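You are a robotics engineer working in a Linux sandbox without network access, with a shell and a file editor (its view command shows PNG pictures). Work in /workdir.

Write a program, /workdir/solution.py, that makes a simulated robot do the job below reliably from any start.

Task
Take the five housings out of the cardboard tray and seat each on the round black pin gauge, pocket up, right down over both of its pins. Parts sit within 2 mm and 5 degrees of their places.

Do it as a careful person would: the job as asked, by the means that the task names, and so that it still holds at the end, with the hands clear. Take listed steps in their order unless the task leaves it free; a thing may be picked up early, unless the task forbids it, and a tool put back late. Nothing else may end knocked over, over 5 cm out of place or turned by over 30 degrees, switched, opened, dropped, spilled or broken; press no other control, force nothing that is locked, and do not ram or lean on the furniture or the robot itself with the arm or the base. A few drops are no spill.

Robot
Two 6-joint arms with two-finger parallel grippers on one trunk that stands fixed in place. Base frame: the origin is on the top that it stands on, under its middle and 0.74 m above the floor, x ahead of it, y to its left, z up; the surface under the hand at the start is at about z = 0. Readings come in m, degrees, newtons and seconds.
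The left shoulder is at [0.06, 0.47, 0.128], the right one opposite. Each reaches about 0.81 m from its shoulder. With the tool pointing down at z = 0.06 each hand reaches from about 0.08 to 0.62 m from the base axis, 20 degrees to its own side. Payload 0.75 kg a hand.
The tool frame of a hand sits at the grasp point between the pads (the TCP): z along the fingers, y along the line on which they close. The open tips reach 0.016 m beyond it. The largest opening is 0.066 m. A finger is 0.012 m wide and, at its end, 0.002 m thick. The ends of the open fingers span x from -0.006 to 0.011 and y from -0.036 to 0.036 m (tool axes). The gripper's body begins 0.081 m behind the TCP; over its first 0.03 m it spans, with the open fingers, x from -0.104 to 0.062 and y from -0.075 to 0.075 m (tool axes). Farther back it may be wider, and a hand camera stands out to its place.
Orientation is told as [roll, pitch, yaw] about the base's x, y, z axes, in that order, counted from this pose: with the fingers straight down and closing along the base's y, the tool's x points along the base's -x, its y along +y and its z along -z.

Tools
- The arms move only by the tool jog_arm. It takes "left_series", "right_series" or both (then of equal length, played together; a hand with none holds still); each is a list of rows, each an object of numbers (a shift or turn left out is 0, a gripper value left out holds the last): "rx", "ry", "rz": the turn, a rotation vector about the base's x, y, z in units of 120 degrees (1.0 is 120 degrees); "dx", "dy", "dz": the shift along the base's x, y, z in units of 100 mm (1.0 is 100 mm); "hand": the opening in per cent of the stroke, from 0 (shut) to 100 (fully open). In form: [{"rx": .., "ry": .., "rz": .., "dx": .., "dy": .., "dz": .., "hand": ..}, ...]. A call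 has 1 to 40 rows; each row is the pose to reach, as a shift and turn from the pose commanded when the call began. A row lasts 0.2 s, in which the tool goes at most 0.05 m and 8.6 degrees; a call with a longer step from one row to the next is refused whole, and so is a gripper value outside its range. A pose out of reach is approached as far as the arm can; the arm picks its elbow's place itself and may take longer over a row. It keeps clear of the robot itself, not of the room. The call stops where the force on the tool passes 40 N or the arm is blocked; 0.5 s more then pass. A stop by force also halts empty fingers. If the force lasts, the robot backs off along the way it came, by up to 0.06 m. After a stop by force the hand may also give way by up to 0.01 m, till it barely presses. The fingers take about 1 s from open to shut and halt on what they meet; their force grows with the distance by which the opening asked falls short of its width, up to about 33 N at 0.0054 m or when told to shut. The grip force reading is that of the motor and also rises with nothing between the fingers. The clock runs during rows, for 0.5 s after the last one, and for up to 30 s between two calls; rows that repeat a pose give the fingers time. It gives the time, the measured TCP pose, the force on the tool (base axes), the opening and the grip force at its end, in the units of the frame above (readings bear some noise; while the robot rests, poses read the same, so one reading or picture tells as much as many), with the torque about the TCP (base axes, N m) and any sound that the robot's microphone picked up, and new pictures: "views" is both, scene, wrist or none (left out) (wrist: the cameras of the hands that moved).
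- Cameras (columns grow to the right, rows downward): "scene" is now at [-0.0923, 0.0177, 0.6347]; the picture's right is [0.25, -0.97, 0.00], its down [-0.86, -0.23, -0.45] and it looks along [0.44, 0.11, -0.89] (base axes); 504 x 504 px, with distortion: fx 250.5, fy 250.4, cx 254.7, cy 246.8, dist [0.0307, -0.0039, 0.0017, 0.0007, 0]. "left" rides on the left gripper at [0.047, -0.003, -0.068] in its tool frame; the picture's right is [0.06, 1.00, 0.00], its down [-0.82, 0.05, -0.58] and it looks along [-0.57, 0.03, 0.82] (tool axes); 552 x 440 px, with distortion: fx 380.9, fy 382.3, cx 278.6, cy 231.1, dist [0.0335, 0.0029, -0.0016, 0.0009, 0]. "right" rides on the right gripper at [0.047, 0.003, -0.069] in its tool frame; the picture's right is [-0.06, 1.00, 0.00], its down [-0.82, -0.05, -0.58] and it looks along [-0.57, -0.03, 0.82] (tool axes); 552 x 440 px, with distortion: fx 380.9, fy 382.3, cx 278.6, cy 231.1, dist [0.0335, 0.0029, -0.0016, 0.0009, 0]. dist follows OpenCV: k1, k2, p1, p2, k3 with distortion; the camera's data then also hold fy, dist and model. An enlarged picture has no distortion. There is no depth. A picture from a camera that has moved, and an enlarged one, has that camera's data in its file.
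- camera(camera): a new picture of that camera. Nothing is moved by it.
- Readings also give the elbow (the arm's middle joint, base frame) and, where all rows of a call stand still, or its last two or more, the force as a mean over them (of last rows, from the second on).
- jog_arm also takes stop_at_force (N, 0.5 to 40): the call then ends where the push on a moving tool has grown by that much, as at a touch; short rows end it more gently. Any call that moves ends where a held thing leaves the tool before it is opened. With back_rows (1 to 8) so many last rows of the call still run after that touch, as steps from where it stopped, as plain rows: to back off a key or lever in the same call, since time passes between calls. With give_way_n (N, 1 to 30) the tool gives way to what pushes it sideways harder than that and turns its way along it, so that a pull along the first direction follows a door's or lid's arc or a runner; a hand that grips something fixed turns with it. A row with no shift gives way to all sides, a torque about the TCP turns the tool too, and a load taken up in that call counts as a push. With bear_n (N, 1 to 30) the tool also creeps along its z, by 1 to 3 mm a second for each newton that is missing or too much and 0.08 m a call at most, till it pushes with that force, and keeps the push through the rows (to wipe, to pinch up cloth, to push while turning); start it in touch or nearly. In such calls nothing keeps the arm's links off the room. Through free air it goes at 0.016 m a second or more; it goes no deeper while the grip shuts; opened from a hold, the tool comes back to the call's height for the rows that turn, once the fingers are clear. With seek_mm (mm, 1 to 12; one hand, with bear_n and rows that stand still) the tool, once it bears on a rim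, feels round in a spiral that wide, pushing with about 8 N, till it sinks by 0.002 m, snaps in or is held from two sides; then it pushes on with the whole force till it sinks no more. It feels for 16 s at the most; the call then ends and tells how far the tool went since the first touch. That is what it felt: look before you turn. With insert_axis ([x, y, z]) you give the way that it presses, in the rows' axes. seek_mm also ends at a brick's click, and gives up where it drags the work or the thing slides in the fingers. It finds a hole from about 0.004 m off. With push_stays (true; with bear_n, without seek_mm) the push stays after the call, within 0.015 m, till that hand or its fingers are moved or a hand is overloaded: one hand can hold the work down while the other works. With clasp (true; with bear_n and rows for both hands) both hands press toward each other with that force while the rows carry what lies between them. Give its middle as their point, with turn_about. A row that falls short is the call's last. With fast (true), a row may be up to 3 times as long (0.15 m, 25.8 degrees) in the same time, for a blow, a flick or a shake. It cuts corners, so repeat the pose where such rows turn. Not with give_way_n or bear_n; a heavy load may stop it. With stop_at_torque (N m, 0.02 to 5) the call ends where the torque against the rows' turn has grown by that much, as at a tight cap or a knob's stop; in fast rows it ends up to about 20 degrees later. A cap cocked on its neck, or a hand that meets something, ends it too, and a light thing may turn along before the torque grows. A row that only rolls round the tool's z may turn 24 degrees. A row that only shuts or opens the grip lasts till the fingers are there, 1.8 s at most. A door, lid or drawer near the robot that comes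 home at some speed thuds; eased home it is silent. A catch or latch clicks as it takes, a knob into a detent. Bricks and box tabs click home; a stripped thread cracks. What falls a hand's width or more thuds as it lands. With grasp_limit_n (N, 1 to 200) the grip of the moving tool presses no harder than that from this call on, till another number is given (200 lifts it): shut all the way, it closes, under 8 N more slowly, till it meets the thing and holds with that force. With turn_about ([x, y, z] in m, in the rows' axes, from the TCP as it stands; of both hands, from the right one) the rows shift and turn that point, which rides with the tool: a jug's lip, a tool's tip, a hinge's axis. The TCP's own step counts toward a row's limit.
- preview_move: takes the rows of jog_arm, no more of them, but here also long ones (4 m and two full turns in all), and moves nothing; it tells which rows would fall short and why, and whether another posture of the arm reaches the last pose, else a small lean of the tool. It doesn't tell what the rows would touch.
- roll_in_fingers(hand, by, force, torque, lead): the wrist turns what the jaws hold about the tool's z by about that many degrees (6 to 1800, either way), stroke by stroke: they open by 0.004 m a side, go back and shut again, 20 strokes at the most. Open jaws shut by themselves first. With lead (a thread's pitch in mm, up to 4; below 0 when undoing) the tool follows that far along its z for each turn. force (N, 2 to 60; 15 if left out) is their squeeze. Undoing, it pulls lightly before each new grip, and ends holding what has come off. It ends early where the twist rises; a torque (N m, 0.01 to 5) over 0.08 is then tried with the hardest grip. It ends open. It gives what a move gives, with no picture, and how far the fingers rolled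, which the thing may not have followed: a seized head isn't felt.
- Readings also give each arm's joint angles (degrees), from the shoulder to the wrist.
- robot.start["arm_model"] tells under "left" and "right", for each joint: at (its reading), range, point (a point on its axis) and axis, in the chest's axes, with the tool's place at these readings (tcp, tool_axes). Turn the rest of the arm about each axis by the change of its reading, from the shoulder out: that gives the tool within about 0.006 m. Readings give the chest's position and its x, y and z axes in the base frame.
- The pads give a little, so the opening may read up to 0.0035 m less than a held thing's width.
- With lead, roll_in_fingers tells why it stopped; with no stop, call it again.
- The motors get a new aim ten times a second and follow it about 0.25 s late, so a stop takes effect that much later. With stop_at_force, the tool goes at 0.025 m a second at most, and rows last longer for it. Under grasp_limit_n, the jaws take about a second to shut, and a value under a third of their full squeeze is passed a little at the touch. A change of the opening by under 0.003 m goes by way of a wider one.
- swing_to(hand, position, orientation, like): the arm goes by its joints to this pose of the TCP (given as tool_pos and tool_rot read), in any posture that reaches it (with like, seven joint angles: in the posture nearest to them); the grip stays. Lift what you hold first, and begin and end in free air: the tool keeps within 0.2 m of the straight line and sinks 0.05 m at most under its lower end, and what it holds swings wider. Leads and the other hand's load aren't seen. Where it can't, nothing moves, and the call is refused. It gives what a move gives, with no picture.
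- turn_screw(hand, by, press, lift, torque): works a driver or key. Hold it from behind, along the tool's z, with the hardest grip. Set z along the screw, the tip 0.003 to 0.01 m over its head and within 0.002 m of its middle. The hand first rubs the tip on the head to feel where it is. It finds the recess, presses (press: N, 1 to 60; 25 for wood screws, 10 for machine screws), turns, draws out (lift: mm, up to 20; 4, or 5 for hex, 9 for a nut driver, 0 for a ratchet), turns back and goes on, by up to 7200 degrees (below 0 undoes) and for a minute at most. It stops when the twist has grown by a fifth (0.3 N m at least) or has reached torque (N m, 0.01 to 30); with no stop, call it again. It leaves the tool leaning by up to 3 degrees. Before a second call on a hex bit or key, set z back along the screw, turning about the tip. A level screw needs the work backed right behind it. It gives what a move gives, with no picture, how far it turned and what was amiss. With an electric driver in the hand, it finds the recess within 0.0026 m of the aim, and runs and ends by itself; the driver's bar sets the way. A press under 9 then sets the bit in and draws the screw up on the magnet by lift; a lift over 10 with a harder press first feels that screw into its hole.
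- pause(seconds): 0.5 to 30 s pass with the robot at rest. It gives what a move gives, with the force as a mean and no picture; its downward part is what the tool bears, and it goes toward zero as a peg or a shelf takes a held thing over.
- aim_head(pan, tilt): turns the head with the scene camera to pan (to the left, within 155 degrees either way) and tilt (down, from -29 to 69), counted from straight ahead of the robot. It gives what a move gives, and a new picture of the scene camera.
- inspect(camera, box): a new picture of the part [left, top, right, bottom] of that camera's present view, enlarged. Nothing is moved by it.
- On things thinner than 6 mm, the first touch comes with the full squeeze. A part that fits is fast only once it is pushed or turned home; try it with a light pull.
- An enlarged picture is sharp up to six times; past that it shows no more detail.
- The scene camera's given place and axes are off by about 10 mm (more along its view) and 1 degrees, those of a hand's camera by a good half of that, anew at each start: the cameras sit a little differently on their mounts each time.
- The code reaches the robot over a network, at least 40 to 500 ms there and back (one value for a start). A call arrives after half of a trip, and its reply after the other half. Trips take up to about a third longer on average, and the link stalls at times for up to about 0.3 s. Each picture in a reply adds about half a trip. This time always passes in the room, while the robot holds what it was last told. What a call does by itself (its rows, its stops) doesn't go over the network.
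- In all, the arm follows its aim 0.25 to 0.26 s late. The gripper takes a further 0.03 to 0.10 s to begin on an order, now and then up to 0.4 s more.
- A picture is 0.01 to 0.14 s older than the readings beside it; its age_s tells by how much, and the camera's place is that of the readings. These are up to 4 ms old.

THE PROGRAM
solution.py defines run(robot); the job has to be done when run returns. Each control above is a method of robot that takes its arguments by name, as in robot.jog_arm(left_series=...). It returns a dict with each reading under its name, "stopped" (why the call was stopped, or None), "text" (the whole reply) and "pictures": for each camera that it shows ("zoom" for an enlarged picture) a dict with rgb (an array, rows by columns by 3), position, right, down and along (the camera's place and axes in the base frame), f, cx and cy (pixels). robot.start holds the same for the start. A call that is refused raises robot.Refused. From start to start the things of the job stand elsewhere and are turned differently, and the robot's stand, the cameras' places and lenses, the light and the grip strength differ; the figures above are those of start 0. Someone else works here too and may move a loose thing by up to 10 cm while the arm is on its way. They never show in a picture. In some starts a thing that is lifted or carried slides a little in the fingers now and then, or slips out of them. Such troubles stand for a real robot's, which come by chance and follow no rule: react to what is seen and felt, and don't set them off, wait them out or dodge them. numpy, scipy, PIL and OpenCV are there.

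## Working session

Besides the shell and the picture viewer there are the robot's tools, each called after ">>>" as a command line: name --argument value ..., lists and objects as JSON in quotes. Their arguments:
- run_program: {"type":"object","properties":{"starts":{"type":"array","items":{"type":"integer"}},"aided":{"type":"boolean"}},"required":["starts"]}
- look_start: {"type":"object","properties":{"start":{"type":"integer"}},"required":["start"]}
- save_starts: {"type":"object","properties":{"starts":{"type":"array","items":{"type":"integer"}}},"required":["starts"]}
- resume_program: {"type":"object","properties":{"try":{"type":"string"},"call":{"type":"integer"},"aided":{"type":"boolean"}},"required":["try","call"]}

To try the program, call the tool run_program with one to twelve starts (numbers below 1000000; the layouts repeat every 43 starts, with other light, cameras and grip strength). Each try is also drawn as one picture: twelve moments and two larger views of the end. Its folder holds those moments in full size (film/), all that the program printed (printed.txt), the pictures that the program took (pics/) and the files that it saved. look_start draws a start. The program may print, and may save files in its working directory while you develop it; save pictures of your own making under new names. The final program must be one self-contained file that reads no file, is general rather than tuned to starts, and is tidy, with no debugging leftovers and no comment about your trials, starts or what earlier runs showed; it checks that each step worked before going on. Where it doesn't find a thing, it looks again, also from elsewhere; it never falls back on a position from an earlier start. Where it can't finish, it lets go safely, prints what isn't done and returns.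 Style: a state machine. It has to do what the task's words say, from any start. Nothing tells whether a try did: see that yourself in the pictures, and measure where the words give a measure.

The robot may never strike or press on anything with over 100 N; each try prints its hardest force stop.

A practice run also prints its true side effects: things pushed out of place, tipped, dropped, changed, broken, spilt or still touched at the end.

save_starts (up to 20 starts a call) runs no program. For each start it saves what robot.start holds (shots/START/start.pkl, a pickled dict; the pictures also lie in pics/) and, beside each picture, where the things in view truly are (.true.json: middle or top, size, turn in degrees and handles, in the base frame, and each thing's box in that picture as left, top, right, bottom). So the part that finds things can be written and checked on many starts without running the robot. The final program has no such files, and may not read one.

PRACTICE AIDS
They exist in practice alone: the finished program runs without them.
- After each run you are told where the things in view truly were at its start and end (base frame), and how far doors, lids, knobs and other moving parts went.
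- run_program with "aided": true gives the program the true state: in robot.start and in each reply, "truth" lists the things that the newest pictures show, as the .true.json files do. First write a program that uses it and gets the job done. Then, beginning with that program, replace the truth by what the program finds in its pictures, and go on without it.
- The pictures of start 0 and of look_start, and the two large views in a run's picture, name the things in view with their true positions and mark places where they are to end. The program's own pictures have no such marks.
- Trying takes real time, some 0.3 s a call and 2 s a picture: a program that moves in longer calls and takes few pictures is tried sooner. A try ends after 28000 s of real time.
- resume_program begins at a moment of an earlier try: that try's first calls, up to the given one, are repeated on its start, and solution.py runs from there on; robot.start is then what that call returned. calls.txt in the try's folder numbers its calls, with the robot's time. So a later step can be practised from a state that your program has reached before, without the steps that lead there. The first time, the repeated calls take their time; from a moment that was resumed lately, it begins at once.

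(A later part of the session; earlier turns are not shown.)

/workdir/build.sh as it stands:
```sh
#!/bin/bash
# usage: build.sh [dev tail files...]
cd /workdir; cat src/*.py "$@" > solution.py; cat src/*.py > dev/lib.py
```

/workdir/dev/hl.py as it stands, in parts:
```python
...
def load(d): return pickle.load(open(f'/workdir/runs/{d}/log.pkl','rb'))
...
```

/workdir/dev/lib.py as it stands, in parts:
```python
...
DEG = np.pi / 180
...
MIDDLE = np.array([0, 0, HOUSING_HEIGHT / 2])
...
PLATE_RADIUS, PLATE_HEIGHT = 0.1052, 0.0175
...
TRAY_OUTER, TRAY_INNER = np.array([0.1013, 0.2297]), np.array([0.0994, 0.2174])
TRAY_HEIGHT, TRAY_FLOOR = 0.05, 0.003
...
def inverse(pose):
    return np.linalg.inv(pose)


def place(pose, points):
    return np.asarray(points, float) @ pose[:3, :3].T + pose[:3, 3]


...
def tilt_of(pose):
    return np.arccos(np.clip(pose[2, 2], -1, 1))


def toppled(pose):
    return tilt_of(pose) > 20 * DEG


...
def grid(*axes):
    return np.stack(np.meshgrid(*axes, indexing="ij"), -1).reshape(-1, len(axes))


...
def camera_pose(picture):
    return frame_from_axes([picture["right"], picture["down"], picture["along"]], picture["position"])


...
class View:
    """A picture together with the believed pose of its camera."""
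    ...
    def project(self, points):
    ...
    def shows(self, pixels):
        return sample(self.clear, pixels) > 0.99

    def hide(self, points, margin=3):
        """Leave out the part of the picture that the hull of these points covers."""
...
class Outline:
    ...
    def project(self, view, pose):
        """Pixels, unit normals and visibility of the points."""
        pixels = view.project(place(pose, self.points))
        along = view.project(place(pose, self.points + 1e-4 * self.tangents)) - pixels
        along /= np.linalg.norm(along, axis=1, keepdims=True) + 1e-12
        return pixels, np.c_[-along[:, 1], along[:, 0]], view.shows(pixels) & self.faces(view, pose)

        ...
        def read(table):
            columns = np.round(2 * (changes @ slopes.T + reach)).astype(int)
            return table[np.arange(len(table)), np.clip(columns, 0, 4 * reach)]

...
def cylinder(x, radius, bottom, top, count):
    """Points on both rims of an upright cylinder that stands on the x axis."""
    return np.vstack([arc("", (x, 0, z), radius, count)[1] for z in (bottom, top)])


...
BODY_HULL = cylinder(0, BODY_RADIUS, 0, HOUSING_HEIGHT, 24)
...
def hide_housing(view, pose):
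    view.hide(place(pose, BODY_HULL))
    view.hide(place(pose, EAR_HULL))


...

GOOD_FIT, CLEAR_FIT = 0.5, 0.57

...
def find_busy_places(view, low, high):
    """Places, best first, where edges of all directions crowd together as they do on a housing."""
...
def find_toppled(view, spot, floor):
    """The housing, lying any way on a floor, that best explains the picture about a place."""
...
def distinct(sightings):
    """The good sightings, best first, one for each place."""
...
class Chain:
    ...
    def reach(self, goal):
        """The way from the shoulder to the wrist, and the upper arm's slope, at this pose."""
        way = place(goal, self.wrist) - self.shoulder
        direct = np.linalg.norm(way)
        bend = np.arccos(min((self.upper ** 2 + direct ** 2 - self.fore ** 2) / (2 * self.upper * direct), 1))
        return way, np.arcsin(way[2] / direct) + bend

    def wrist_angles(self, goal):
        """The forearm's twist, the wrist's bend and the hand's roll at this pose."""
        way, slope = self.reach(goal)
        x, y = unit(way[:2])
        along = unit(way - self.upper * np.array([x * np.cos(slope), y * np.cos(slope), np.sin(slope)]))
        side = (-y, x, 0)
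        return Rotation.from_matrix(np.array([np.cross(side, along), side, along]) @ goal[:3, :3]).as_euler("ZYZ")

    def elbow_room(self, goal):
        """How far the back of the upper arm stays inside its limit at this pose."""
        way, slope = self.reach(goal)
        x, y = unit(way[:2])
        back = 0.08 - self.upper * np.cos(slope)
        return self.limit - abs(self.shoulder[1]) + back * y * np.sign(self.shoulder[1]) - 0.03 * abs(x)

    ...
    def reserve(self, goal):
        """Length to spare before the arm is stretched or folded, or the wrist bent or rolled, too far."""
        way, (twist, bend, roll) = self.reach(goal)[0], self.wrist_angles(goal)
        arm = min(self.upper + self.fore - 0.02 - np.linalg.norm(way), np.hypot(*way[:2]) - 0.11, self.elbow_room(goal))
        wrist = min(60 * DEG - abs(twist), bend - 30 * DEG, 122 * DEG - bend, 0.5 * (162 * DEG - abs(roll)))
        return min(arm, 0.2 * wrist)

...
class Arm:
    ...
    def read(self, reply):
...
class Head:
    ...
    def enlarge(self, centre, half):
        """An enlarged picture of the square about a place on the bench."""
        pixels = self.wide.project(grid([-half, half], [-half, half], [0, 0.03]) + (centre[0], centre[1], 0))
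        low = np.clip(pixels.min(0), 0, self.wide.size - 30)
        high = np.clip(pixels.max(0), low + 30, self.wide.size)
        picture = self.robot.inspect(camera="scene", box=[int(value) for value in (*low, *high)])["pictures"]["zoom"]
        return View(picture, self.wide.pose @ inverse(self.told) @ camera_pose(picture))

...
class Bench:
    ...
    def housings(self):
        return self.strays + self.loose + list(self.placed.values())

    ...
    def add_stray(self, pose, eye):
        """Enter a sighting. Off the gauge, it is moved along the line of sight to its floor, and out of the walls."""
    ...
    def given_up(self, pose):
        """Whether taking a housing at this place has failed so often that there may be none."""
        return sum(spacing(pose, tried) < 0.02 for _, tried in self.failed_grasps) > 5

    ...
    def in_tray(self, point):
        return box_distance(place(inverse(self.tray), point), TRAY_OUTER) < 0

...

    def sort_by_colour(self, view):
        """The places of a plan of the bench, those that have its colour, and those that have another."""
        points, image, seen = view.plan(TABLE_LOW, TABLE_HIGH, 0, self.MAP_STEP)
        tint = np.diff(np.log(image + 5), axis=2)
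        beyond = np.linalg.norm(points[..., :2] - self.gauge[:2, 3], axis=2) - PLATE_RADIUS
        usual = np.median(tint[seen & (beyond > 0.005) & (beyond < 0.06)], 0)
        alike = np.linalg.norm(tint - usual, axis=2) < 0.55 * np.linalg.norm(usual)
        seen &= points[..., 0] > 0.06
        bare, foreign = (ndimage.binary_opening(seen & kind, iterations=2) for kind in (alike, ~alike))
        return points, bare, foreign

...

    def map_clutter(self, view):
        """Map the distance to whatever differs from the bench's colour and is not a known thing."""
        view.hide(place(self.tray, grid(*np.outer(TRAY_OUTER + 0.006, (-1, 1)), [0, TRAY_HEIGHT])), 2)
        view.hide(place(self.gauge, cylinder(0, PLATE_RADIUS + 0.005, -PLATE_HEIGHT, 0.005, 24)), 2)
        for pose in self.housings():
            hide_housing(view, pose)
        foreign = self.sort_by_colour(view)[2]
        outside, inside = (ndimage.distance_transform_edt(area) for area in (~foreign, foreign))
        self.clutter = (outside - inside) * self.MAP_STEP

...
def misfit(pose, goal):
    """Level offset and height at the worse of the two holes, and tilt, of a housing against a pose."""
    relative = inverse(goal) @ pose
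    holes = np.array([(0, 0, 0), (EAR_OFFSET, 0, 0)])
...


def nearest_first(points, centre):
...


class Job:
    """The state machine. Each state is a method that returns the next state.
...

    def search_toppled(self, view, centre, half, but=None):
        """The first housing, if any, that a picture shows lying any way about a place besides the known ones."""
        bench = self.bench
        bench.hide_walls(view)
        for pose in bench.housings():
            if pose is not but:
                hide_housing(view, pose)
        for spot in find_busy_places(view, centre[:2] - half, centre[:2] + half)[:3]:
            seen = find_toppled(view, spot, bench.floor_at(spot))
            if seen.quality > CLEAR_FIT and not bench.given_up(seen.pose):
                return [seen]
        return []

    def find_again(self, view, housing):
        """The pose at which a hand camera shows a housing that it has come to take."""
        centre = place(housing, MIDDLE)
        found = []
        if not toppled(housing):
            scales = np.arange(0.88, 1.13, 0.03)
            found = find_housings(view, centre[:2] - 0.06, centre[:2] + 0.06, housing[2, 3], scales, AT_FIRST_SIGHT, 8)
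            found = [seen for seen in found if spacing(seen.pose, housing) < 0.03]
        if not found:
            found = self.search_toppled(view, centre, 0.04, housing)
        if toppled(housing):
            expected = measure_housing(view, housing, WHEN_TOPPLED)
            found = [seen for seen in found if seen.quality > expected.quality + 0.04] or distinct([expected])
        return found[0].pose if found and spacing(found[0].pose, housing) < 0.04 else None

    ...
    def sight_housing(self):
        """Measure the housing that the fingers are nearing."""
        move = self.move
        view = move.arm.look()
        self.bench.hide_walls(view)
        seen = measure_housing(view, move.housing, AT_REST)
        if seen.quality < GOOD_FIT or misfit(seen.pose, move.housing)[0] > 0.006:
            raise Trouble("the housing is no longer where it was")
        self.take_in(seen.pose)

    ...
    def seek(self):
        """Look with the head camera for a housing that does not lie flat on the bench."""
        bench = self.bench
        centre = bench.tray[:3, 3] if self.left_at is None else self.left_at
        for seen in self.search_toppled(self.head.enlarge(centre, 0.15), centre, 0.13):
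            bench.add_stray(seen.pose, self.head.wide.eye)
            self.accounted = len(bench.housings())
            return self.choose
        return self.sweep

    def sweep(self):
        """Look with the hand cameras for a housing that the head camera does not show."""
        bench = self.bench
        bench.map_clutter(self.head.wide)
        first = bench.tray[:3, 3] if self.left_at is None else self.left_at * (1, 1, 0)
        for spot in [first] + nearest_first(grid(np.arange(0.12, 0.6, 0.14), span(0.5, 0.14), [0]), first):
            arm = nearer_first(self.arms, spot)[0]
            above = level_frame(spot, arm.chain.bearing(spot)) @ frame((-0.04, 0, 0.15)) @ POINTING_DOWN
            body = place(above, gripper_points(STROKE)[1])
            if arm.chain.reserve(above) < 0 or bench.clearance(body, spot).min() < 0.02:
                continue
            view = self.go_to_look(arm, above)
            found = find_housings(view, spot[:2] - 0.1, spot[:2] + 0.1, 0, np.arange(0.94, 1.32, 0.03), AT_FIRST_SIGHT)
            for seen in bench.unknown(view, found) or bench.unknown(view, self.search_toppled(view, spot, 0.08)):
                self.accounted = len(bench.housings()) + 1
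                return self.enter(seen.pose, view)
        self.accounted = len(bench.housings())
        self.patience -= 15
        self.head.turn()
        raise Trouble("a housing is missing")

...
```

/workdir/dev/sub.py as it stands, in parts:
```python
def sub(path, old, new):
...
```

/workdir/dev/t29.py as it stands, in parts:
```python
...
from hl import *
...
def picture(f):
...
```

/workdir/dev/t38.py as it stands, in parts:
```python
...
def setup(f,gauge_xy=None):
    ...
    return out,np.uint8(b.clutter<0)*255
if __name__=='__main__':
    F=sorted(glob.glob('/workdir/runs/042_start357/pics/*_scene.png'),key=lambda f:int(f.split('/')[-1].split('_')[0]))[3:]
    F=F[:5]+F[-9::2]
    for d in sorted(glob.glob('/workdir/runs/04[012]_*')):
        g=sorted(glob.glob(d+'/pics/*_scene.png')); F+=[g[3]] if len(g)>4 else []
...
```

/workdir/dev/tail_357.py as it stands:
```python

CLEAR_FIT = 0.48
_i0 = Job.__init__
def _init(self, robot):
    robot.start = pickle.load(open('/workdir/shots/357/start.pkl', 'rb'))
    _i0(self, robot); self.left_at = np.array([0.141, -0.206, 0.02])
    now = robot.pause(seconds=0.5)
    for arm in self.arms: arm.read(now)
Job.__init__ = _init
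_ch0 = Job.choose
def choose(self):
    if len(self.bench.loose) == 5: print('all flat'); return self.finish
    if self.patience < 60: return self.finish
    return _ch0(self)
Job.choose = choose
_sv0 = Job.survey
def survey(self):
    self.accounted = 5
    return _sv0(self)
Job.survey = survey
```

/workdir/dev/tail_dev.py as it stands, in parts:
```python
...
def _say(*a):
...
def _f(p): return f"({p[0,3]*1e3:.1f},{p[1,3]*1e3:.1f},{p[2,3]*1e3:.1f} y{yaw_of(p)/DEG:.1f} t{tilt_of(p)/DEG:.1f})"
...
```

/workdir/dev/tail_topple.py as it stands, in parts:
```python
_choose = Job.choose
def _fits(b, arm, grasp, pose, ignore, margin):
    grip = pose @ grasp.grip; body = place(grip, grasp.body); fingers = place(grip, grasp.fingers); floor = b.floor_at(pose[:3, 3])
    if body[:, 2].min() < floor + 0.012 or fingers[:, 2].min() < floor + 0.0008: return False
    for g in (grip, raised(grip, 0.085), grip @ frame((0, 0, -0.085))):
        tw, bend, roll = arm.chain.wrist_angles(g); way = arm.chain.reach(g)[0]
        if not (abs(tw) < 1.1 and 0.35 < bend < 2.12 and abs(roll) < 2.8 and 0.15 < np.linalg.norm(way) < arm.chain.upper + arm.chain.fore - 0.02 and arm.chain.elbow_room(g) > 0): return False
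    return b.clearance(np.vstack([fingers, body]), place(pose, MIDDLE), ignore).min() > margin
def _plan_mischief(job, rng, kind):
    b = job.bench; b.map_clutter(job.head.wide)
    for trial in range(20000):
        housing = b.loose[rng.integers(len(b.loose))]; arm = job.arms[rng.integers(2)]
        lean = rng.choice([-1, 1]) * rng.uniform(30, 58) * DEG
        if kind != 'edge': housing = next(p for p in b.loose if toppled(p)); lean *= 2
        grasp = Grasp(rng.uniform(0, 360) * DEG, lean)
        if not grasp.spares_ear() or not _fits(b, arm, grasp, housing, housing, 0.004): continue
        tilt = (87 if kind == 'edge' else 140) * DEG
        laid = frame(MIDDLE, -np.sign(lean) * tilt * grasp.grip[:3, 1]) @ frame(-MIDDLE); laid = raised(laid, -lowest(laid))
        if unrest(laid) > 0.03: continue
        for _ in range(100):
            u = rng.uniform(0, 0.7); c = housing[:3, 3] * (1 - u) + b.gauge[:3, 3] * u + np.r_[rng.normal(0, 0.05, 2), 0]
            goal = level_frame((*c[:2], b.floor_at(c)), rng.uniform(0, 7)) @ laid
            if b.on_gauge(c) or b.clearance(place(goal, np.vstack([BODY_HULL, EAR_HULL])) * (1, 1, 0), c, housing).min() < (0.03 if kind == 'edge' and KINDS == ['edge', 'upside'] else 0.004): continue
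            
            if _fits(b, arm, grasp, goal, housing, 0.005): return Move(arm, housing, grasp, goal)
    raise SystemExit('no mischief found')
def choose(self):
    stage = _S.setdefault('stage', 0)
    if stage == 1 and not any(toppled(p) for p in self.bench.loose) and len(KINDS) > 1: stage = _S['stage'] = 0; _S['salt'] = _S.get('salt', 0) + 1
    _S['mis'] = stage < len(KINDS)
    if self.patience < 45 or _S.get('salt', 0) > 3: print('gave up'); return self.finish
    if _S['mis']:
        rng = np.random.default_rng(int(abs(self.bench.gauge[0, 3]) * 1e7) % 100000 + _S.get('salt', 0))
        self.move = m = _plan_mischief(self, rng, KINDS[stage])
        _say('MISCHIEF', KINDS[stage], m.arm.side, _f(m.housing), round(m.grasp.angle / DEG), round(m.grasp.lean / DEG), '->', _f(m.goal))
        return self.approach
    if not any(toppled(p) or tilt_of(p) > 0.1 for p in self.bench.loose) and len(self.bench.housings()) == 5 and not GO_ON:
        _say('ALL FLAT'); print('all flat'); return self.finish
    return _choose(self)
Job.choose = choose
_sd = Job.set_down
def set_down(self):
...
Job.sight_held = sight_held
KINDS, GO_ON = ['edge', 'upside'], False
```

View /workdir/view/a.png

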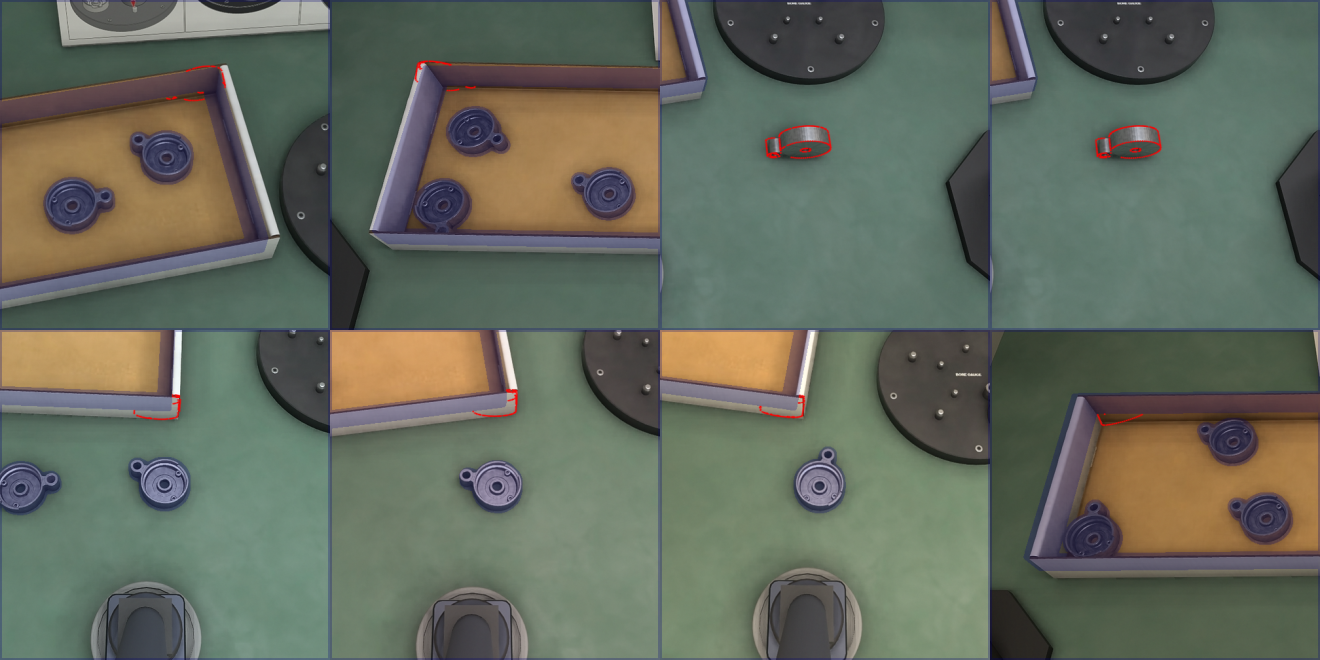

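```bash
cd /workdir && cp -r src src_old9 && cat dev/sub.py && cd dev && python - <<'EOF'
from sub import *
sub(B,"GOOD_FIT, CLEAR_FIT = 0.5, 0.57","FAINT_FIT, GOOD_FIT, CLEAR_FIT = 0.45, 0.5, 0.57")
sub(D,'''    def sort_by_colour(self, view):
        """The places of a plan of the bench, those that have its colour, and those that have another."""''',
'''    def sort_by_colour(self, view, grain=2):
        """The places of a plan of the bench, those that have its colour, and those that have another."""''')
sub(D,"(seen & kind, iterations=2)","(seen & kind, iterations=grain)")
sub(D,'''    def map_clutter(self, view):
        """Map the distance to whatever differs from the bench's colour and is not a known thing."""
        view.hide(place(self.tray, grid(*np.outer(TRAY_OUTER + 0.006, (-1, 1)), [0, TRAY_HEIGHT])), 2)
        view.hide(place(self.gauge, cylinder(0, PLATE_RADIUS + 0.005, -PLATE_HEIGHT, 0.005, 24)), 2)
        for pose in self.housings():
            hide_housing(view, pose)
        foreign''','''    def hide_known(self, view):
        view.hide(place(self.tray, grid(*np.outer(TRAY_OUTER + 0.006, (-1, 1)), [0, TRAY_HEIGHT])), 2)
        view.hide(place(self.gauge, cylinder(0, PLATE_RADIUS + 0.005, -PLATE_HEIGHT, 0.005, 24)), 2)
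        for pose in self.housings():
            hide_housing(view, pose)

    def patches(self, view):
        """The middles of the unknown things within reach that are no larger than a housing."""
        self.hide_known(view)
        points, _, foreign = self.sort_by_colour(view, 1)
        labels, count = ndimage.label(ndimage.binary_dilation(foreign, iterations=2))
        groups = [points[labels == label] for label in range(1, count + 1)]
        middles = [group.mean(0) for group in groups if np.ptp(group, axis=0).max() < 0.1]
        return [middle for middle in middles if np.linalg.norm(middle) < 0.7]

    def map_clutter(self, view):
        """Map the distance to whatever differs from the bench's colour and is not a known thing."""
        self.hide_known(view)
        foreign''')
sub(F,'''    def search_toppled(self, view, centre, half, but=None):
        """The first housing, if any, that a picture shows lying any way about a place besides the known ones."""
''','''    def search_toppled(self, view, centre, half, but=None, least=CLEAR_FIT):
        """The first housing, if any, that a picture shows lying any way about a place besides the known ones.

        One that is partly hidden always has to fit clearly, as a corner of the tray looks much like it.
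        """
''')
sub(F,'''            if seen.quality > CLEAR_FIT and not bench.given_up(seen.pose):''',
'''            whole = view.shows(view.project(place(seen.pose, BODY_HULL))).all()
            if seen.quality > (least if whole else CLEAR_FIT) and not bench.given_up(seen.pose):''')
sub(F,'''self.search_toppled(view, centre, 0.04, housing)''','''self.search_toppled(view, centre, 0.04, but=housing)''')
sub(F,'''            found = [seen for seen in found if seen.quality > expected.quality + 0.04] or distinct([expected])
''','''            if expected.quality > (found[0].quality - 0.04 if found else FAINT_FIT):
                found = [expected]
''')
sub(F,'''        if seen.quality < GOOD_FIT or misfit(seen.pose, move.housing)[0] > 0.006:''',
'''        least = FAINT_FIT if toppled(move.housing) else GOOD_FIT
        if seen.quality < least or misfit(seen.pose, move.housing)[0] > 0.006:''')
sub(F,'''        centre = bench.tray[:3, 3] if self.left_at is None else self.left_at
        for seen in self.search_toppled(self.head.enlarge(centre, 0.15), centre, 0.13):
            bench.add_stray(seen.pose, self.head.wide.eye)
            self.accounted = len(bench.housings())
            return self.choose
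''','''        first = bench.tray[:3, 3] if self.left_at is None else self.left_at
        patches = nearest_first(bench.patches(self.head.wide), first)[:3]
        for centre, half in [(patch, 0.05) for patch in patches] + [(first, 0.13)]:
            for seen in self.search_toppled(self.head.enlarge(centre, 0.15), centre, half, least=FAINT_FIT):
                bench.add_stray(seen.pose, self.head.wide.eye)
                self.accounted = len(bench.housings())
                return self.choose
''')
EOF
cd .. && ./build.sh && cd dev && cat > t40.py <<'EOF'
from t38 import *
def one(f):
    v,b=setup(f); return [tuple((m[:2]*1e3).round().astype(int).tolist()) for m in b.patches(v)]
if __name__=='__main__':
    F=sorted(glob.glob('/workdir/runs/042_start357/pics/*_scene.png'),key=lambda f:int(f.split('/')[-1].split('_')[0]))[3:]
    print(Pool(2).map(one,F)); F=[]
    for d in sorted(glob.glob('/workdir/runs/04[012]_*')):
        g=sorted(glob.glob(d+'/pics/*_scene.png')); F+=[g[-1]]
    print([(f.split('/')[3][9:],o) for f,o in zip(F,Pool(2).map(one,F)) if o],len(F))
EOF
python t40.py
```

```text
def sub(path, old, new):
    s=open(path).read(); assert s.count(old)==1,(path,old,s.count(old)); open(path,'w').write(s.replace(old,new))
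A,B,C,D,E,F=['/workdir/src/'+n+'.py' for n in('a_geometry','b_vision','c_arm','d_bench','e_plan','f_job')]
[[], [(147, -244)], [(156, -314)], [(155, -203)], [(156, -200)], [(156, -200)], [(131, -34), (156, -201)], [(156, -200)], [(156, -200)], [(156, -200)], [(157, -202)], [(156, -200)], [(156, -200)], [(156, -200)], [(156, -200)], [(158, -208)], [(158, -208)], [(160, -206)], [(159, -207)], [(154, -204)], [(154, -206)], [(156, -200)]]
[('1000', [(72, -20)]), ('353', [(70, 20)]), ('357', [(156, -200)])] 36
```

```bash
cd /workdir/dev && cat > t41.py <<'EOF'
from t38 import *
def one(a):
    f,c=a; p=picture(f); z=View(p,camera_pose(p)); c=np.array(c)
    for sp in find_busy_places(z,c[:2]-0.06,c[:2]+0.06)[:1]:
        s=find_toppled(z,sp,0); return round(float(s.quality),2),bool(z.shows(z.project(place(s.pose,BODY_HULL))).all()),(place(s.pose,MIDDLE)[:2]*1e3).astype(int).tolist()
if __name__=='__main__':
    for c in((0.02,0,0),(0.1,-0.41,0),(0.52,-0.1,0)):
        L=[]
        for d in sorted(glob.glob('/workdir/runs/04[012]_*')):
            for f in sorted(glob.glob(d+'/pics/*_zoom.json')):
                p=json.load(open(f)); P=camera_pose(p); l=place(inverse(P),np.array(c,float)); px=l[:2]/l[2]*p['f']+(p['cx'],p['cy'])
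                if 50<px[0]<400 and 50<px[1]<400: L.append((f[:-5]+'.png',c)); break
        print(c,len(L),Pool(2).map(one,L[:6],1))
EOF
time python t41.py
```

```text
(0.02, 0, 0) 11 [(0.37, True, [34, 10]), (0.39, True, [15, 17]), (0.37, True, [18, 3]), (0.38, True, [23, 2]), (0.37, True, [38, 6]), (0.36, True, [16, 17])]
(0.1, -0.41, 0) 3 [(0.36, True, [74, -482]), (0.37, True, [79, -482]), (0.38, True, [81, -481])]
(0.52, -0.1, 0) 8 [(0.39, False, [549, -54]), (0.27, True, [532, -76]), (0.34, True, [550, -78]), (0.44, True, [539, -139]), (0.37, True, [461, -85]), (0.43, True, [534, -82])]
real	1m3.279s
user	1m55.813s
sys	0m4.917s
```

```bash
cd /workdir/dev && python - <<'EOF'
from sub import *
sub(F,'''        for centre, half in [(patch, 0.05) for patch in patches] + [(first, 0.13)]:
            for seen in self.search_toppled(self.head.enlarge(centre, 0.15), centre, half, least=FAINT_FIT):''',
'''        for centre, half, least in [(patch, 0.05, FAINT_FIT) for patch in patches] + [(first, 0.13, GOOD_FIT)]:
            for seen in self.search_toppled(self.head.enlarge(centre, 0.15), centre, half, least=least):''')
s=open('tail_357.py').read().replace("CLEAR_FIT = 0.48\n","").replace("; self.left_at = np.array([0.141, -0.206, 0.02])","")
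open('tail_357.py','w').write(s)
EOF
cd .. && ./build.sh dev/tail_357.py dev/tail_dev.py; cat dev/tail_drop2.py | cut -c1-220
```

```text
_glide = Arm.glide
def glide(self, goal, stride=0.02, learn=True):
    job = _S['job']
    if _S.get('state') == 'carry' and stride == 0.02 and _S.get('drops', 0) < 3 and not toppled(job.move.housing) and not job.bench.on_gauge(job.move.housing[:3, 3]):
        rng = _S.setdefault('rng', np.random.default_rng(int(abs(job.bench.gauge[0, 3]) * 1e7) % 100000))
        b = job.bench; d = goal[:3, 3] - self.pose[:3, 3]; h = (self.pose @ job.held)[:3, 3]
        shares = np.linspace(0, 1, 200); pts = place(inverse(b.tray), h + shares[:, None] * d)
        wall = np.abs(0.5 * (box_distance(pts, TRAY_OUTER) + box_distance(pts, TRAY_INNER)))
        ok = shares[(wall > 0.006) & (wall < 0.024)]
        if len(ok) and rng.uniform() < 0.8:
            _glide(self, moved(goal, -(1 - rng.choice(ok)) * d * (1, 1, 0), (0, 0, rng.normal(0, 0.2))))
            _S['drops'] = _S.get('drops', 0) + 1; _say('MISCHIEF drop', _f(self.pose @ job.held), 'tray', _f(b.tray), list(b.placed))
            self.set_opening(STROKE)
            raise Trouble('dropped')
    return _glide(self, goal, stride, learn)
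Arm.glide = glide
```

>>> resume_program --try "042_start357" --call 117

```text
start 357: the program ran to its end; ended at 321 s after 70 calls; force stops 0; side effects: none; picture: runs/046_start357/film.png
truly, at the start (base frame, m): deburred housing middle [0.251, 0.293, 0.012], turned 116.0 degrees; deburred housing middle [0.334, 0.196, 0.012], turned -74.0 degrees; deburred housing middle [0.224, 0.075, 0.012], turned -112.0 degrees; deburred housing middle [0.354, 0.062, 0.012], turned -41.0 degrees; deburred housing middle [0.238, -0.032, 0.012], turned 96.0 degrees; gauging leaflet middle [0.559, -0.128, 0.133], turned -94.0 degrees; tagged cardboard tray middle [0.267, 0.139, 0.026], turned 10.0 degrees
truly, at the end (base frame, m): deburred housing middle [0.251, 0.293, 0.012], turned 116.0 degrees; deburred housing middle [0.334, 0.196, 0.012], turned -74.0 degrees; deburred housing middle [0.224, 0.075, 0.012], turned -112.0 degrees; deburred housing middle [0.354, 0.062, 0.012], turned -41.0 degrees; deburred housing middle [0.148, -0.209, 0.009], turned 33.0 degrees; tagged cardboard tray middle [0.267, 0.139, 0.026], turned 10.0 degrees; gauging leaflet middle [0.559, -0.128, 0.133], turned -94.0 degrees
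all flat
Not done: 5 of the 5 housings not seated.
```

```bash
cd /workdir && sed -n 1,200p src/e_plan.py
```

```text
# ---------------------------------------------------------------- planning

def gripper_points(opening):
    """Points on the fingers and on the gripper's body, in the grip frame."""
    fingers = [(x, side * y, -up) for up in (0, 0.007, 0.014, 0.022, 0.032, 0.044, 0.052, 0.065) for side in (-1, 1)
               for x in (-0.005 - 0.36 * up, 0, 0.005 + 0.22 * up)
               for y in (opening / 2, opening / 2 + 0.002 + 0.43 * up)]
    body = np.vstack([grid([-0.045, 0, 0.035], [-0.075, 0.075], [-0.097, -0.112, -0.13]),
                      grid([-0.108, 0.058], [-0.035, 0, 0.035], [-0.1, -0.112, -0.125, -0.14, -0.17]),
                      grid([-0.075, -0.04, 0, 0.03], [-0.035, 0, 0.035], [-0.1]),
                      grid([0.052], [-0.02, 0.02], [-0.084]), grid([-0.045, 0.045], [-0.045, 0.045], [-0.25])])
    return np.array(fingers), body


class Grasp:
    """A way to hold a housing: across its diameter, or pinched by its rim.

    Against the housing's axis, the hand leans about the line on which it closes. It lays the
    housing down with no more than a given slant; the rest of the lean is left as the housing's
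    tilt, from which it falls flat if that is under 60 degrees, and else may stand on its edge.
    """

    def __init__(self, angle, lean, pinch_side=0, slant=20 * DEG):
        self.angle, self.lean, self.pinch = angle, lean, bool(pinch_side)
        self.opening = 0.014 if pinch_side else 0.061
        leaning = POINTING_DOWN @ frame(turn=(0, lean, 0))
        if pinch_side:
            rim = level_frame((0.0235, 0, 0.006 + 0.005 * abs(np.sin(lean))), pinch_side * np.pi / 2)
            self.grip = level_frame((0, 0, 0), angle) @ rim @ leaning
        else:
            shallow = 0.004 * abs(np.sin(lean)) * np.sign(round(np.cos(lean), 6))
            self.grip = level_frame(MIDDLE + (0, 0, shallow), angle) @ leaning @ frame((0, 0, 0.004))
        self.fingers, self.body = gripper_points(self.opening)
        laid = frame(MIDDLE, (np.clip(lean, -slant, slant) - lean) * self.grip[:3, 1]) @ frame(-MIDDLE)
        self.laid = raised(laid, -lowest(laid))
        gain = np.interp(tilt_of(laid) / DEG, [0, 55, 75, 100, 115, 180], [1, 0.6, 0.2, 0.15, 0.01, 0.005])
        self.promise = gain / (1 + unrest(laid) / 0.02)   # how much nearer to pocket up it will lie

    def spares_ear(self):
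        """Whether the fingers stay clear of the housing's own ear."""
        x, y, z = place(inverse(self.grip), np.linspace(EAR_HULL, EAR_HULL * (1, 1, 0), 6)).T
        return np.max([z, x - 0.005 + 0.22 * z, 0.36 * z - 0.005 - x, BODY_RADIUS - np.abs(y)], 0).min() > 0.0025

    def holds_at(self, opening):
        """Whether the fingers' opening fits this hold."""
        return 0.0002 < opening < 0.008 if self.pinch else 0.044 < opening < 0.054

    def merit(self, bench, arm, housing, ignore):
        """How much room this hold leaves around a housing at this pose; below zero it is unfit."""
        grip, floor = housing @ self.grip, lowest(housing)
        slant, fingers, body = tilt_of(grip @ POINTING_DOWN), place(grip, self.fingers), place(grip, self.body)
        failed = any(np.array_equal(grasp.grip, self.grip) and spacing(pose, housing) < 0.01
                     for grasp, pose in bench.failed_grasps)
        if failed or slant > 52 * DEG or fingers[:, 2].min() < floor + 0.001 or body[:, 2].min() < floor + 0.025:
            return -1.0
        reserve = min(map(arm.chain.reserve, (grip, raised(grip, 0.085), grip @ frame((0, 0, -0.085)))))
        if reserve < 0:
            return -1.0
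        gaps = bench.clearance(np.vstack([fingers, body]), place(housing, MIDDLE), ignore)
        room = min(gaps[:len(fingers)].min() - 0.003, 0.4 * (gaps[len(fingers):].min() - 0.005))
        if room < 0:
            return room
        ease = (1 - 0.3 * self.pinch - 0.05 * abs(arm.chain.wrist_angles(grip)[2])) * (1 - slant / (70 * DEG))
        return min(room, 0.012) * ease * (0.55 + 15 * min(reserve, 0.03))


class Shove(Grasp):
    """The shut fingers, set down behind a housing so as to push it along a level way."""

    pinch = False
    fingers, body = gripper_points(0)

    def __init__(self, housing, push, height, yaw, lean):
        self.push = push
        tip, hull, way = place(housing, MIDDLE) + (0, 0, height), place(housing, HULL), unit(push)
        back = np.max((tip - hull) @ way + 0.43 * np.maximum(hull[:, 2] - tip[2], 0)) + 0.007
        start = frame(tip - back * way, lean * way) @ level_frame((0, 0, 0), yaw) @ POINTING_DOWN
        self.grip = inverse(housing) @ start


LEANS = np.radians([0, -15, 15])
SEATING_GRASPS = [Grasp(angle * DEG, 0) for angle in (0, -10, 10, -20, 20)]
CARRYING_GRASPS = [Grasp((angle + half) * DEG, lean)
                   for angle, half, lean in grid(span(45, 15), (0, 180), LEANS)]
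CARRYING_GRASPS += [Grasp(angle * DEG, lean, side)
                    for angle, side, lean in grid((45, 60, 75, 90, 102, 113, 187, 194, 288, 300, 313), (-1, 1), LEANS)]
TURNING_GRASPS = list(filter(Grasp.spares_ear, (
    Grasp(angle * DEG, lean * DEG, 0, slant * DEG)
    for angle, lean, slant in grid(range(0, 360, 10), span(180, 15), (20, 35, 50)) if slant < abs(lean) + 21)))


@dataclass
class Move:
    """One carry of a housing: to a station of the gauge, or else to a spot."""
    arm: Arm
    housing: np.ndarray
    grasp: Grasp
    goal: np.ndarray
    station: int = None
    tries: int = 0


def plan_seating(bench, arm, housing):
    """The move that takes a housing straight to a free station, if there is one."""
    options = []
    for grasp in SEATING_GRASPS:
        taking = grasp.merit(bench, arm, housing, housing)
        for number in bench.free_stations() if taking > 0.002 else ():
            giving = grasp.merit(bench, arm, bench.station(number), housing)
            if giving > 0:
                move = Move(arm, housing, grasp, bench.station(number), number)
                options.append((taking * (1 - abs(grasp.angle)) + 0.1 * giving, move))
    return max(options, key=lambda option: option[0])[1] if options else None


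def free_spots(bench, arms, housing):
    """Places within reach of these arms, roomiest first."""
    spots = grid(np.arange(0.08, 0.5, 0.01), np.arange(-0.4, 0.4, 0.01), [0])
    stretch = np.max([np.linalg.norm(spots[:, :2] - arm.chain.shoulder[:2], axis=1) for arm in arms], 0)
    inside = bench.in_tray(spots)
    room = np.zeros(len(spots))
    for side in (inside, ~inside):
        if side.any():
            room[side] = bench.clearance(spots[side], spots[side][0], housing)
    to_gauge = np.linalg.norm(spots - bench.gauge[:3, 3], axis=1)
    score = np.minimum(room, 0.085) - 0.3 * np.maximum(stretch - 0.5, 0) - 0.02 * to_gauge
    chosen = []
    for k in np.argsort(-score):
        if stretch[k] < 0.55 and room[k] > 0.055 and all(np.linalg.norm(spots[k] - other) > 0.04 for other in chosen):
            chosen.append(spots[k])
    return [(x, y, bench.floor_at((x, y, 0))) for x, y, _ in chosen[:10]]


def choose_spot(bench, arm, grasp, taker, spots, housing):
    """The pose at one of these spots at which the arm can leave a housing for the taker, if there is one."""
    options = []
    for rank, spot in enumerate(spots):
        for yaw in np.arange(0, 360, 15) * DEG:
            flat = level_frame(spot, yaw)
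            merit = 1.5 * grasp.merit(bench, arm, flat @ grasp.laid, housing)
            if merit > 0.002 and abs(grasp.lean) < 20 * DEG:
                merit = min(merit, *(hold.merit(bench, taker, flat, housing) for hold in SEATING_GRASPS[-2:]))
            if merit > 0.002:
                options.append((merit * (1 - 0.03 * rank), flat @ grasp.laid))
    return max(options, key=lambda option: option[0])[1] if options else None


def plan_relay(bench, arm, taker, housing, grasps):
    """The move, if there is one, that lays a housing down for the taker, or turns it toward pocket up."""
    merits = [grasp.merit(bench, arm, housing, housing) * grasp.promise for grasp in grasps]
    spots = free_spots(bench, (arm, taker), housing)
    for k in np.argsort(merits)[::-1][:len(grasps) // 13]:
        goal = choose_spot(bench, arm, grasps[k], taker, spots, housing) if merits[k] > 0 else None
        if goal is not None:
            return Move(arm, housing, grasps[k], goal)
    return None


def plan_shove(bench, arm, housing):
    """The push, if there is one, that brings a housing from a tight place to the most room."""
    middle, options = place(housing, MIDDLE), []
    heights, yaws = [0, 0.55 * (middle[2] - lowest(housing))], arm.chain.bearing(middle) + span(90 * DEG, 30 * DEG)
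    postures = grid(heights, yaws, LEANS)
    for heading, length in grid(np.arange(0, 360, 15) * DEG, [0.05, 0.08]):
        push = length * np.array([np.cos(heading), np.sin(heading), 0])
        track = (*middle[:2], lowest(housing)) + np.linspace(0, push, 8)
        room = np.minimum(bench.clearance(track, middle, housing), track[:, 0])
        for posture in postures if room.min() > min(room[0], 0.03) - 0.003 else ():
            shove = Shove(housing, push, *posture)
            merit = min(shove.merit(bench, arm, moved(housing, shift), housing) for shift in np.linspace(0, push, 4))
            if merit > 0:
                options.append((min(room[-1], 0.06) + merit, Move(arm, housing, shove, moved(housing, push))))
    return max(options, key=lambda option: option[0])[1] if options else None


def nearer_first(arms, point):
    return sorted(arms, key=lambda arm: np.linalg.norm(arm.chain.shoulder - point))


def plans(bench, seater, arms):
    """Moves, or None where there is none, in the order in which they are wanted.

    A stray housing comes first, then one that can be seated at once, then the nearest.
    """
    def relays(housing, grasps):
        return (plan_relay(bench, arm, seater, housing, grasps) for arm in nearer_first(arms, housing[:3, 3]))

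    def rescues(housing):
        yield from relays(housing, TURNING_GRASPS)
        yield from (plan_shove(bench, arm, housing) for arm in nearer_first(arms, housing[:3, 3]))

    options = [(housing, plan_seating(bench, seater, housing)) for housing in bench.strays + bench.loose]
    options.sort(key=lambda option: (not bench.is_stray(option[0]), not option[1], spacing(option[0], bench.gauge)))
    for housing, seating in options:
        yield seating
        yield from rescues(housing) if toppled(housing) else relays(housing, CARRYING_GRASPS)
    for housing, _ in options:
        yield from relays(housing, CARRYING_GRASPS) if toppled(housing) else rescues(housing)
```

```bash
cd /workdir && python - <<'EOF'
s=open('dev/tail_topple.py').read()
head=s[:s.index('def choose(self):')]
head=head.replace("""        tw, bend, roll = arm.chain.wrist_angles(g); way = arm.chain.reach(g)[0]
        if not (abs(tw) < 1.1 and 0.35 < bend < 2.12 and abs(roll) < 2.8 and 0.15 < np.linalg.norm(way) < arm.chain.upper + arm.chain.fore - 0.02 and arm.chain.elbow_room(g) > 0): return False
""","        if arm.chain.reserve(g) < 0: return False\n").replace("rng.normal(0, 0.05, 2)","rng.normal(0, 0.08, 2)")
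tail='''def choose(self):
    stage = _S.setdefault('stage', 0)
    _S['mis'] = stage < 1
    if self.patience < 55: print('gave up'); return self.finish
    if _S['mis']:
        rng = np.random.default_rng(int(abs(self.bench.gauge[0, 3]) * 1e7) % 100000 + self.patience)
        self.move = m = _plan_mischief(self, rng, 'edge')
        _say('MISCHIEF', m.arm.side, _f(m.housing), round(m.grasp.angle / DEG), round(m.grasp.lean / DEG), '->', _f(m.goal), 'tray' * int(self.bench.in_tray(m.goal[:3, 3])))
        return self.approach
    if not any(tilt_of(p) > 0.1 for p in self.bench.housings()) and len(self.bench.housings()) == 5:
        _say('ALL FLAT'); print('all flat'); return self.finish
    return _choose(self)
Job.choose = choose
'''+s[s.index('_sd = Job.set_down'):].replace("['edge', 'upside'], False","['edge'], False")
open('dev/tail_edge.py','w').write(head+tail)
EOF
grep -n "_choose\|_sd\b\|_sh2\|_fits" dev/tail_dev.py | head; ./build.sh dev/tail_dev.py dev/tail_edge.py && tail -12 dev/tail_dev.py | cut -c1-200
```

```text
    try: v = _sh(self)
    finally: hide_housing = hh
    c = np.abs(difference(self.held, old) * [1e3, 1e3, 1e3, 1/DEG, 1/DEG, 1/DEG]).max()
    _say('    held', f"q{keep['q']:.2f}", ('CHANGE ' + _d(self.held, old)) if c > 1 else '', 'vs plan', _d(self.held, inverse(self.move.grasp.grip)), 'w', arm.opening, 'z', round((arm.pose @ self.held
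    return v
Job.sight_held = sight_held
def run(robot):
    rec = Rec(robot); job = Job(rec); _S['job'] = job; t = time.process_time()
    try: job.run()
    finally:
        _say('END cpu', round(time.process_time() - t), 'patience', job.patience, 'placed', len(job.bench.placed), 't', _S['r']['t'])
        pickle.dump((robot.start, rec.log), open('log.pkl', 'wb')); pickle.dump(_views, open('views.pkl', 'wb'))
```

>>> run_program --starts '[357,349,351,352,354,355,358,359]'

```text
start 357: the program ran to its end; ended at 341 s after 189 calls; force stops 0; side effects: none; picture: runs/047_start357/film.png
truly, at the start (base frame, m): deburred housing middle [0.251, 0.293, 0.012], turned 116.0 degrees; deburred housing middle [0.334, 0.196, 0.012], turned -74.0 degrees; deburred housing middle [0.224, 0.075, 0.012], turned -112.0 degrees; deburred housing middle [0.354, 0.062, 0.012], turned -41.0 degrees; deburred housing middle [0.238, -0.032, 0.012], turned 96.0 degrees; gauging leaflet middle [0.559, -0.128, 0.133], turned -94.0 degrees; tagged cardboard tray middle [0.267, 0.139, 0.026], turned 10.0 degrees
truly, at the end (base frame, m): deburred housing middle [0.252, 0.293, 0.012], turned 116.0 degrees; deburred housing middle [0.334, 0.195, 0.012], turned -74.0 degrees; deburred housing middle [0.33, -0.012, 0.012], turned 23.0 degrees; deburred housing middle [0.354, 0.062, 0.012], turned -41.0 degrees; deburred housing middle [0.238, -0.032, 0.012], turned 96.0 degrees; tagged cardboard tray middle [0.268, 0.139, 0.026], turned 10.0 degrees; gauging leaflet middle [0.559, -0.128, 0.133], turned -94.0 degrees
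take: the housing is no longer where it was
take: the housing is no longer where it was
take: the housing is no longer where it was
all flat
Not done: 5 of the 5 housings not seated.

start 349: the program ran to its end; ended at 1036 s after 492 calls; force stops 0; side effects: none; picture: runs/047_start349/film.png
truly, at the start (base frame, m): deburred housing middle [0.116, 0.278, 0.012], turned 105.0 degrees; deburred housing middle [0.274, 0.207, 0.012], turned -68.0 degrees; deburred housing middle [0.214, 0.075, 0.012], turned -79.0 degrees; deburred housing middle [0.286, 0.068, 0.012], turned 100.0 degrees; deburred housing middle [0.194, -0.031, 0.012], turned 75.0 degrees; gauging leaflet middle [0.538, -0.09, 0.133], turned -84.0 degrees; tagged cardboard tray middle [0.215, 0.128, 0.026], turned 12.0 degrees
truly, at the end (base frame, m): deburred housing middle [0.29, -0.235, 0.027], turned 180.0 degrees; deburred housing middle [0.181, -0.2, 0.027], turned -36.0 degrees; deburred housing middle [0.249, -0.292, 0.027], turned 108.0 degrees; deburred housing middle [0.231, -0.014, 0.012], turned -58.0 degrees; deburred housing middle [0.181, -0.271, 0.027], turned 36.0 degrees; tagged cardboard tray middle [0.215, 0.127, 0.026], turned 12.0 degrees; gauging leaflet middle [0.538, -0.09, 0.133], turned -84.0 degrees
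sweep: a housing is missing
carry: the left arm stopped: stopped in row 15 (left hand): the held thing left the tool; the commanded pose is now the measured one
all flat
Not done: 1 of the 5 housings not seated.

start 351: the program ran to its end; ended at 210 s after 103 calls; force stops 0; side effects: none; picture: runs/047_start351/film.png
truly, at the start (base frame, m): deburred housing middle [0.229, 0.352, 0.012], turned 6.0 degrees; deburred housing middle [0.35, 0.225, 0.012], turned 71.0 degrees; deburred housing middle [0.249, 0.175, 0.012], turned 71.0 degrees; deburred housing middle [0.312, 0.084, 0.012], turned 131.0 degrees; deburred housing middle [0.287, -0.008, 0.012], turned 88.0 degrees; gauging leaflet middle [0.54, -0.079, 0.133], turned -84.0 degrees; tagged cardboard tray middle [0.285, 0.16, 0.026], turned 1.0 degrees
truly, at the end (base frame, m): deburred housing middle [0.229, 0.352, 0.012], turned 6.0 degrees; deburred housing middle [0.35, 0.225, 0.012], turned 71.0 degrees; deburred housing middle [0.323, -0.383, 0.009], turned 58.0 degrees; deburred housing middle [0.312, 0.084, 0.012], turned 131.0 degrees; deburred housing middle [0.287, -0.008, 0.012], turned 88.0 degrees; tagged cardboard tray middle [0.285, 0.16, 0.026], turned 1.0 degrees
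all flat
Not done: 5 of the 5 housings not seated.

start 352: the program ran to its end; ended at 217 s after 95 calls; force stops 0; side effects: none; picture: runs/047_start352/film.png
truly, at the start (base frame, m): deburred housing middle [0.276, 0.311, 0.012], turned -6.0 degrees; deburred housing middle [0.371, 0.302, 0.012], turned -80.0 degrees; deburred housing middle [0.329, 0.195, 0.012], turned -170.0 degrees; deburred housing middle [0.418, 0.113, 0.012], turned 165.0 degrees; deburred housing middle [0.361, -0.013, 0.012], turned 11.0 degrees; tagged cardboard tray middle [0.334, 0.174, 0.026], turned 14.0 degrees; gauging leaflet middle [0.66, -0.05, 0.133], turned -92.0 degrees
truly, at the end (base frame, m): deburred housing middle [0.276, 0.311, 0.012], turned -6.0 degrees; deburred housing middle [0.371, 0.302, 0.012], turned -80.0 degrees; deburred housing middle [0.121, -0.065, 0.009], turned -101.0 degrees; deburred housing middle [0.418, 0.113, 0.012], turned 165.0 degrees; deburred housing middle [0.361, -0.013, 0.012], turned 11.0 degrees; tagged cardboard tray middle [0.334, 0.174, 0.026], turned 14.0 degrees
all flat
Not done: 5 of the 5 housings not seated.

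start 354: the program ran to its end; ended at 158 s after 92 calls; force stops 0; side effects: none; picture: runs/047_start354/film.png
truly, at the start (base frame, m): deburred housing middle [0.188, 0.251, 0.012], turned -10.0 degrees; deburred housing middle [0.318, 0.221, 0.012], turned 165.0 degrees; deburred housing middle [0.244, 0.144, 0.012], turned 84.0 degrees; deburred housing middle [0.327, 0.07, 0.012], turned 144.0 degrees; deburred housing middle [0.259, -0.039, 0.012], turned -3.0 degrees; tagged cardboard tray middle [0.282, 0.138, 0.026], turned 14.0 degrees; gauging leaflet middle [0.584, -0.06, 0.133], turned -83.0 degrees
truly, at the end (base frame, m): deburred housing middle [0.188, 0.251, 0.012], turned -10.0 degrees; deburred housing middle [0.318, 0.221, 0.012], turned 165.0 degrees; deburred housing middle [0.105, 0.072, 0.009], turned -98.0 degrees; deburred housing middle [0.327, 0.07, 0.012], turned 144.0 degrees; deburred housing middle [0.259, -0.039, 0.012], turned -3.0 degrees; tagged cardboard tray middle [0.282, 0.138, 0.026], turned 14.0 degrees
all flat
Not done: 5 of the 5 housings not seated.

start 355: the program crashed; ended at 20 s after 16 calls; force stops 0; side effects: none; picture: runs/047_start355/film.png
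truly, at the start (base frame, m): deburred housing middle [0.264, 0.333, 0.012], turned -19.0 degrees; deburred housing middle [0.319, 0.254, 0.012], turned -114.0 degrees; deburred housing middle [0.221, 0.153, 0.012], turned 59.0 degrees; deburred housing middle [0.329, 0.036, 0.012], turned -180.0 degrees; deburred housing middle [0.228, 0.011, 0.012], turned -49.0 degrees; gauging leaflet middle [0.553, -0.046, 0.133], turned -77.0 degrees; tagged cardboard tray middle [0.288, 0.186, 0.026], turned 1.0 degrees
truly, at the end (base frame, m): deburred housing middle [0.264, 0.333, 0.012], turned -19.0 degrees; deburred housing middle [0.319, 0.254, 0.012], turned -114.0 degrees; deburred housing middle [0.221, 0.153, 0.012], turned 59.0 degrees; deburred housing middle [0.329, 0.036, 0.012], turned -180.0 degrees; deburred housing middle [0.228, 0.011, 0.012], turned -49.0 degrees; tagged cardboard tray middle [0.288, 0.186, 0.026], turned 1.0 degrees
no mischief found

start 358: the program ran to its end; ended at 267 s after 137 calls; force stops 0; side effects: none; picture: runs/047_start358/film.png
truly, at the start (base frame, m): deburred housing middle [0.324, 0.371, 0.012], turned -102.0 degrees; deburred housing middle [0.411, 0.286, 0.012], turned -114.0 degrees; deburred housing middle [0.316, 0.206, 0.012], turned 1.0 degrees; deburred housing middle [0.408, 0.141, 0.012], turned 131.0 degrees; deburred housing middle [0.389, 0.038, 0.012], turned 127.0 degrees; tagged cardboard tray middle [0.381, 0.218, 0.026], turned 1.0 degrees; gauging leaflet middle [0.604, -0.027, 0.133], turned -91.0 degrees
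truly, at the end (base frame, m): deburred housing middle [0.324, 0.371, 0.012], turned -102.0 degrees; deburred housing middle [0.105, 0.081, 0.009], turned 136.0 degrees; deburred housing middle [0.316, 0.206, 0.012], turned 1.0 degrees; deburred housing middle [0.408, 0.141, 0.012], turned 131.0 degrees; deburred housing middle [0.389, 0.038, 0.012], turned 127.0 degrees; tagged cardboard tray middle [0.381, 0.218, 0.026], turned 1.0 degrees
carry: the left arm stopped: stopped in row 12 (left hand): the held thing left the tool; the commanded pose is now the measured one
all flat
Not done: 5 of the 5 housings not seated.

start 359: the program ran to its end; ended at 153 s after 84 calls; force stops 0; side effects: none; picture: runs/047_start359/film.png
truly, at the start (base frame, m): deburred housing middle [0.252, 0.346, 0.012], turned 9.0 degrees; deburred housing middle [0.394, 0.239, 0.012], turned -40.0 degrees; deburred housing middle [0.288, 0.203, 0.012], turned 78.0 degrees; deburred housing middle [0.376, 0.106, 0.012], turned 103.0 degrees; deburred housing middle [0.286, 0.004, 0.012], turned -151.0 degrees; tagged cardboard tray middle [0.325, 0.194, 0.026], turned 8.0 degrees; gauging leaflet middle [0.599, -0.109, 0.133], turned -96.0 degrees
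truly, at the end (base frame, m): deburred housing middle [0.252, 0.346, 0.012], turned 9.0 degrees; deburred housing middle [0.394, 0.239, 0.012], turned -40.0 degrees; deburred housing middle [0.288, 0.203, 0.012], turned 78.0 degrees; deburred housing middle [0.376, 0.106, 0.012], turned 103.0 degrees; deburred housing middle [0.429, -0.404, 0.009], turned 44.0 degrees; tagged cardboard tray middle [0.325, 0.194, 0.026], turned 8.0 degrees
all flat
Not done: 5 of the 5 housings not seated.
```

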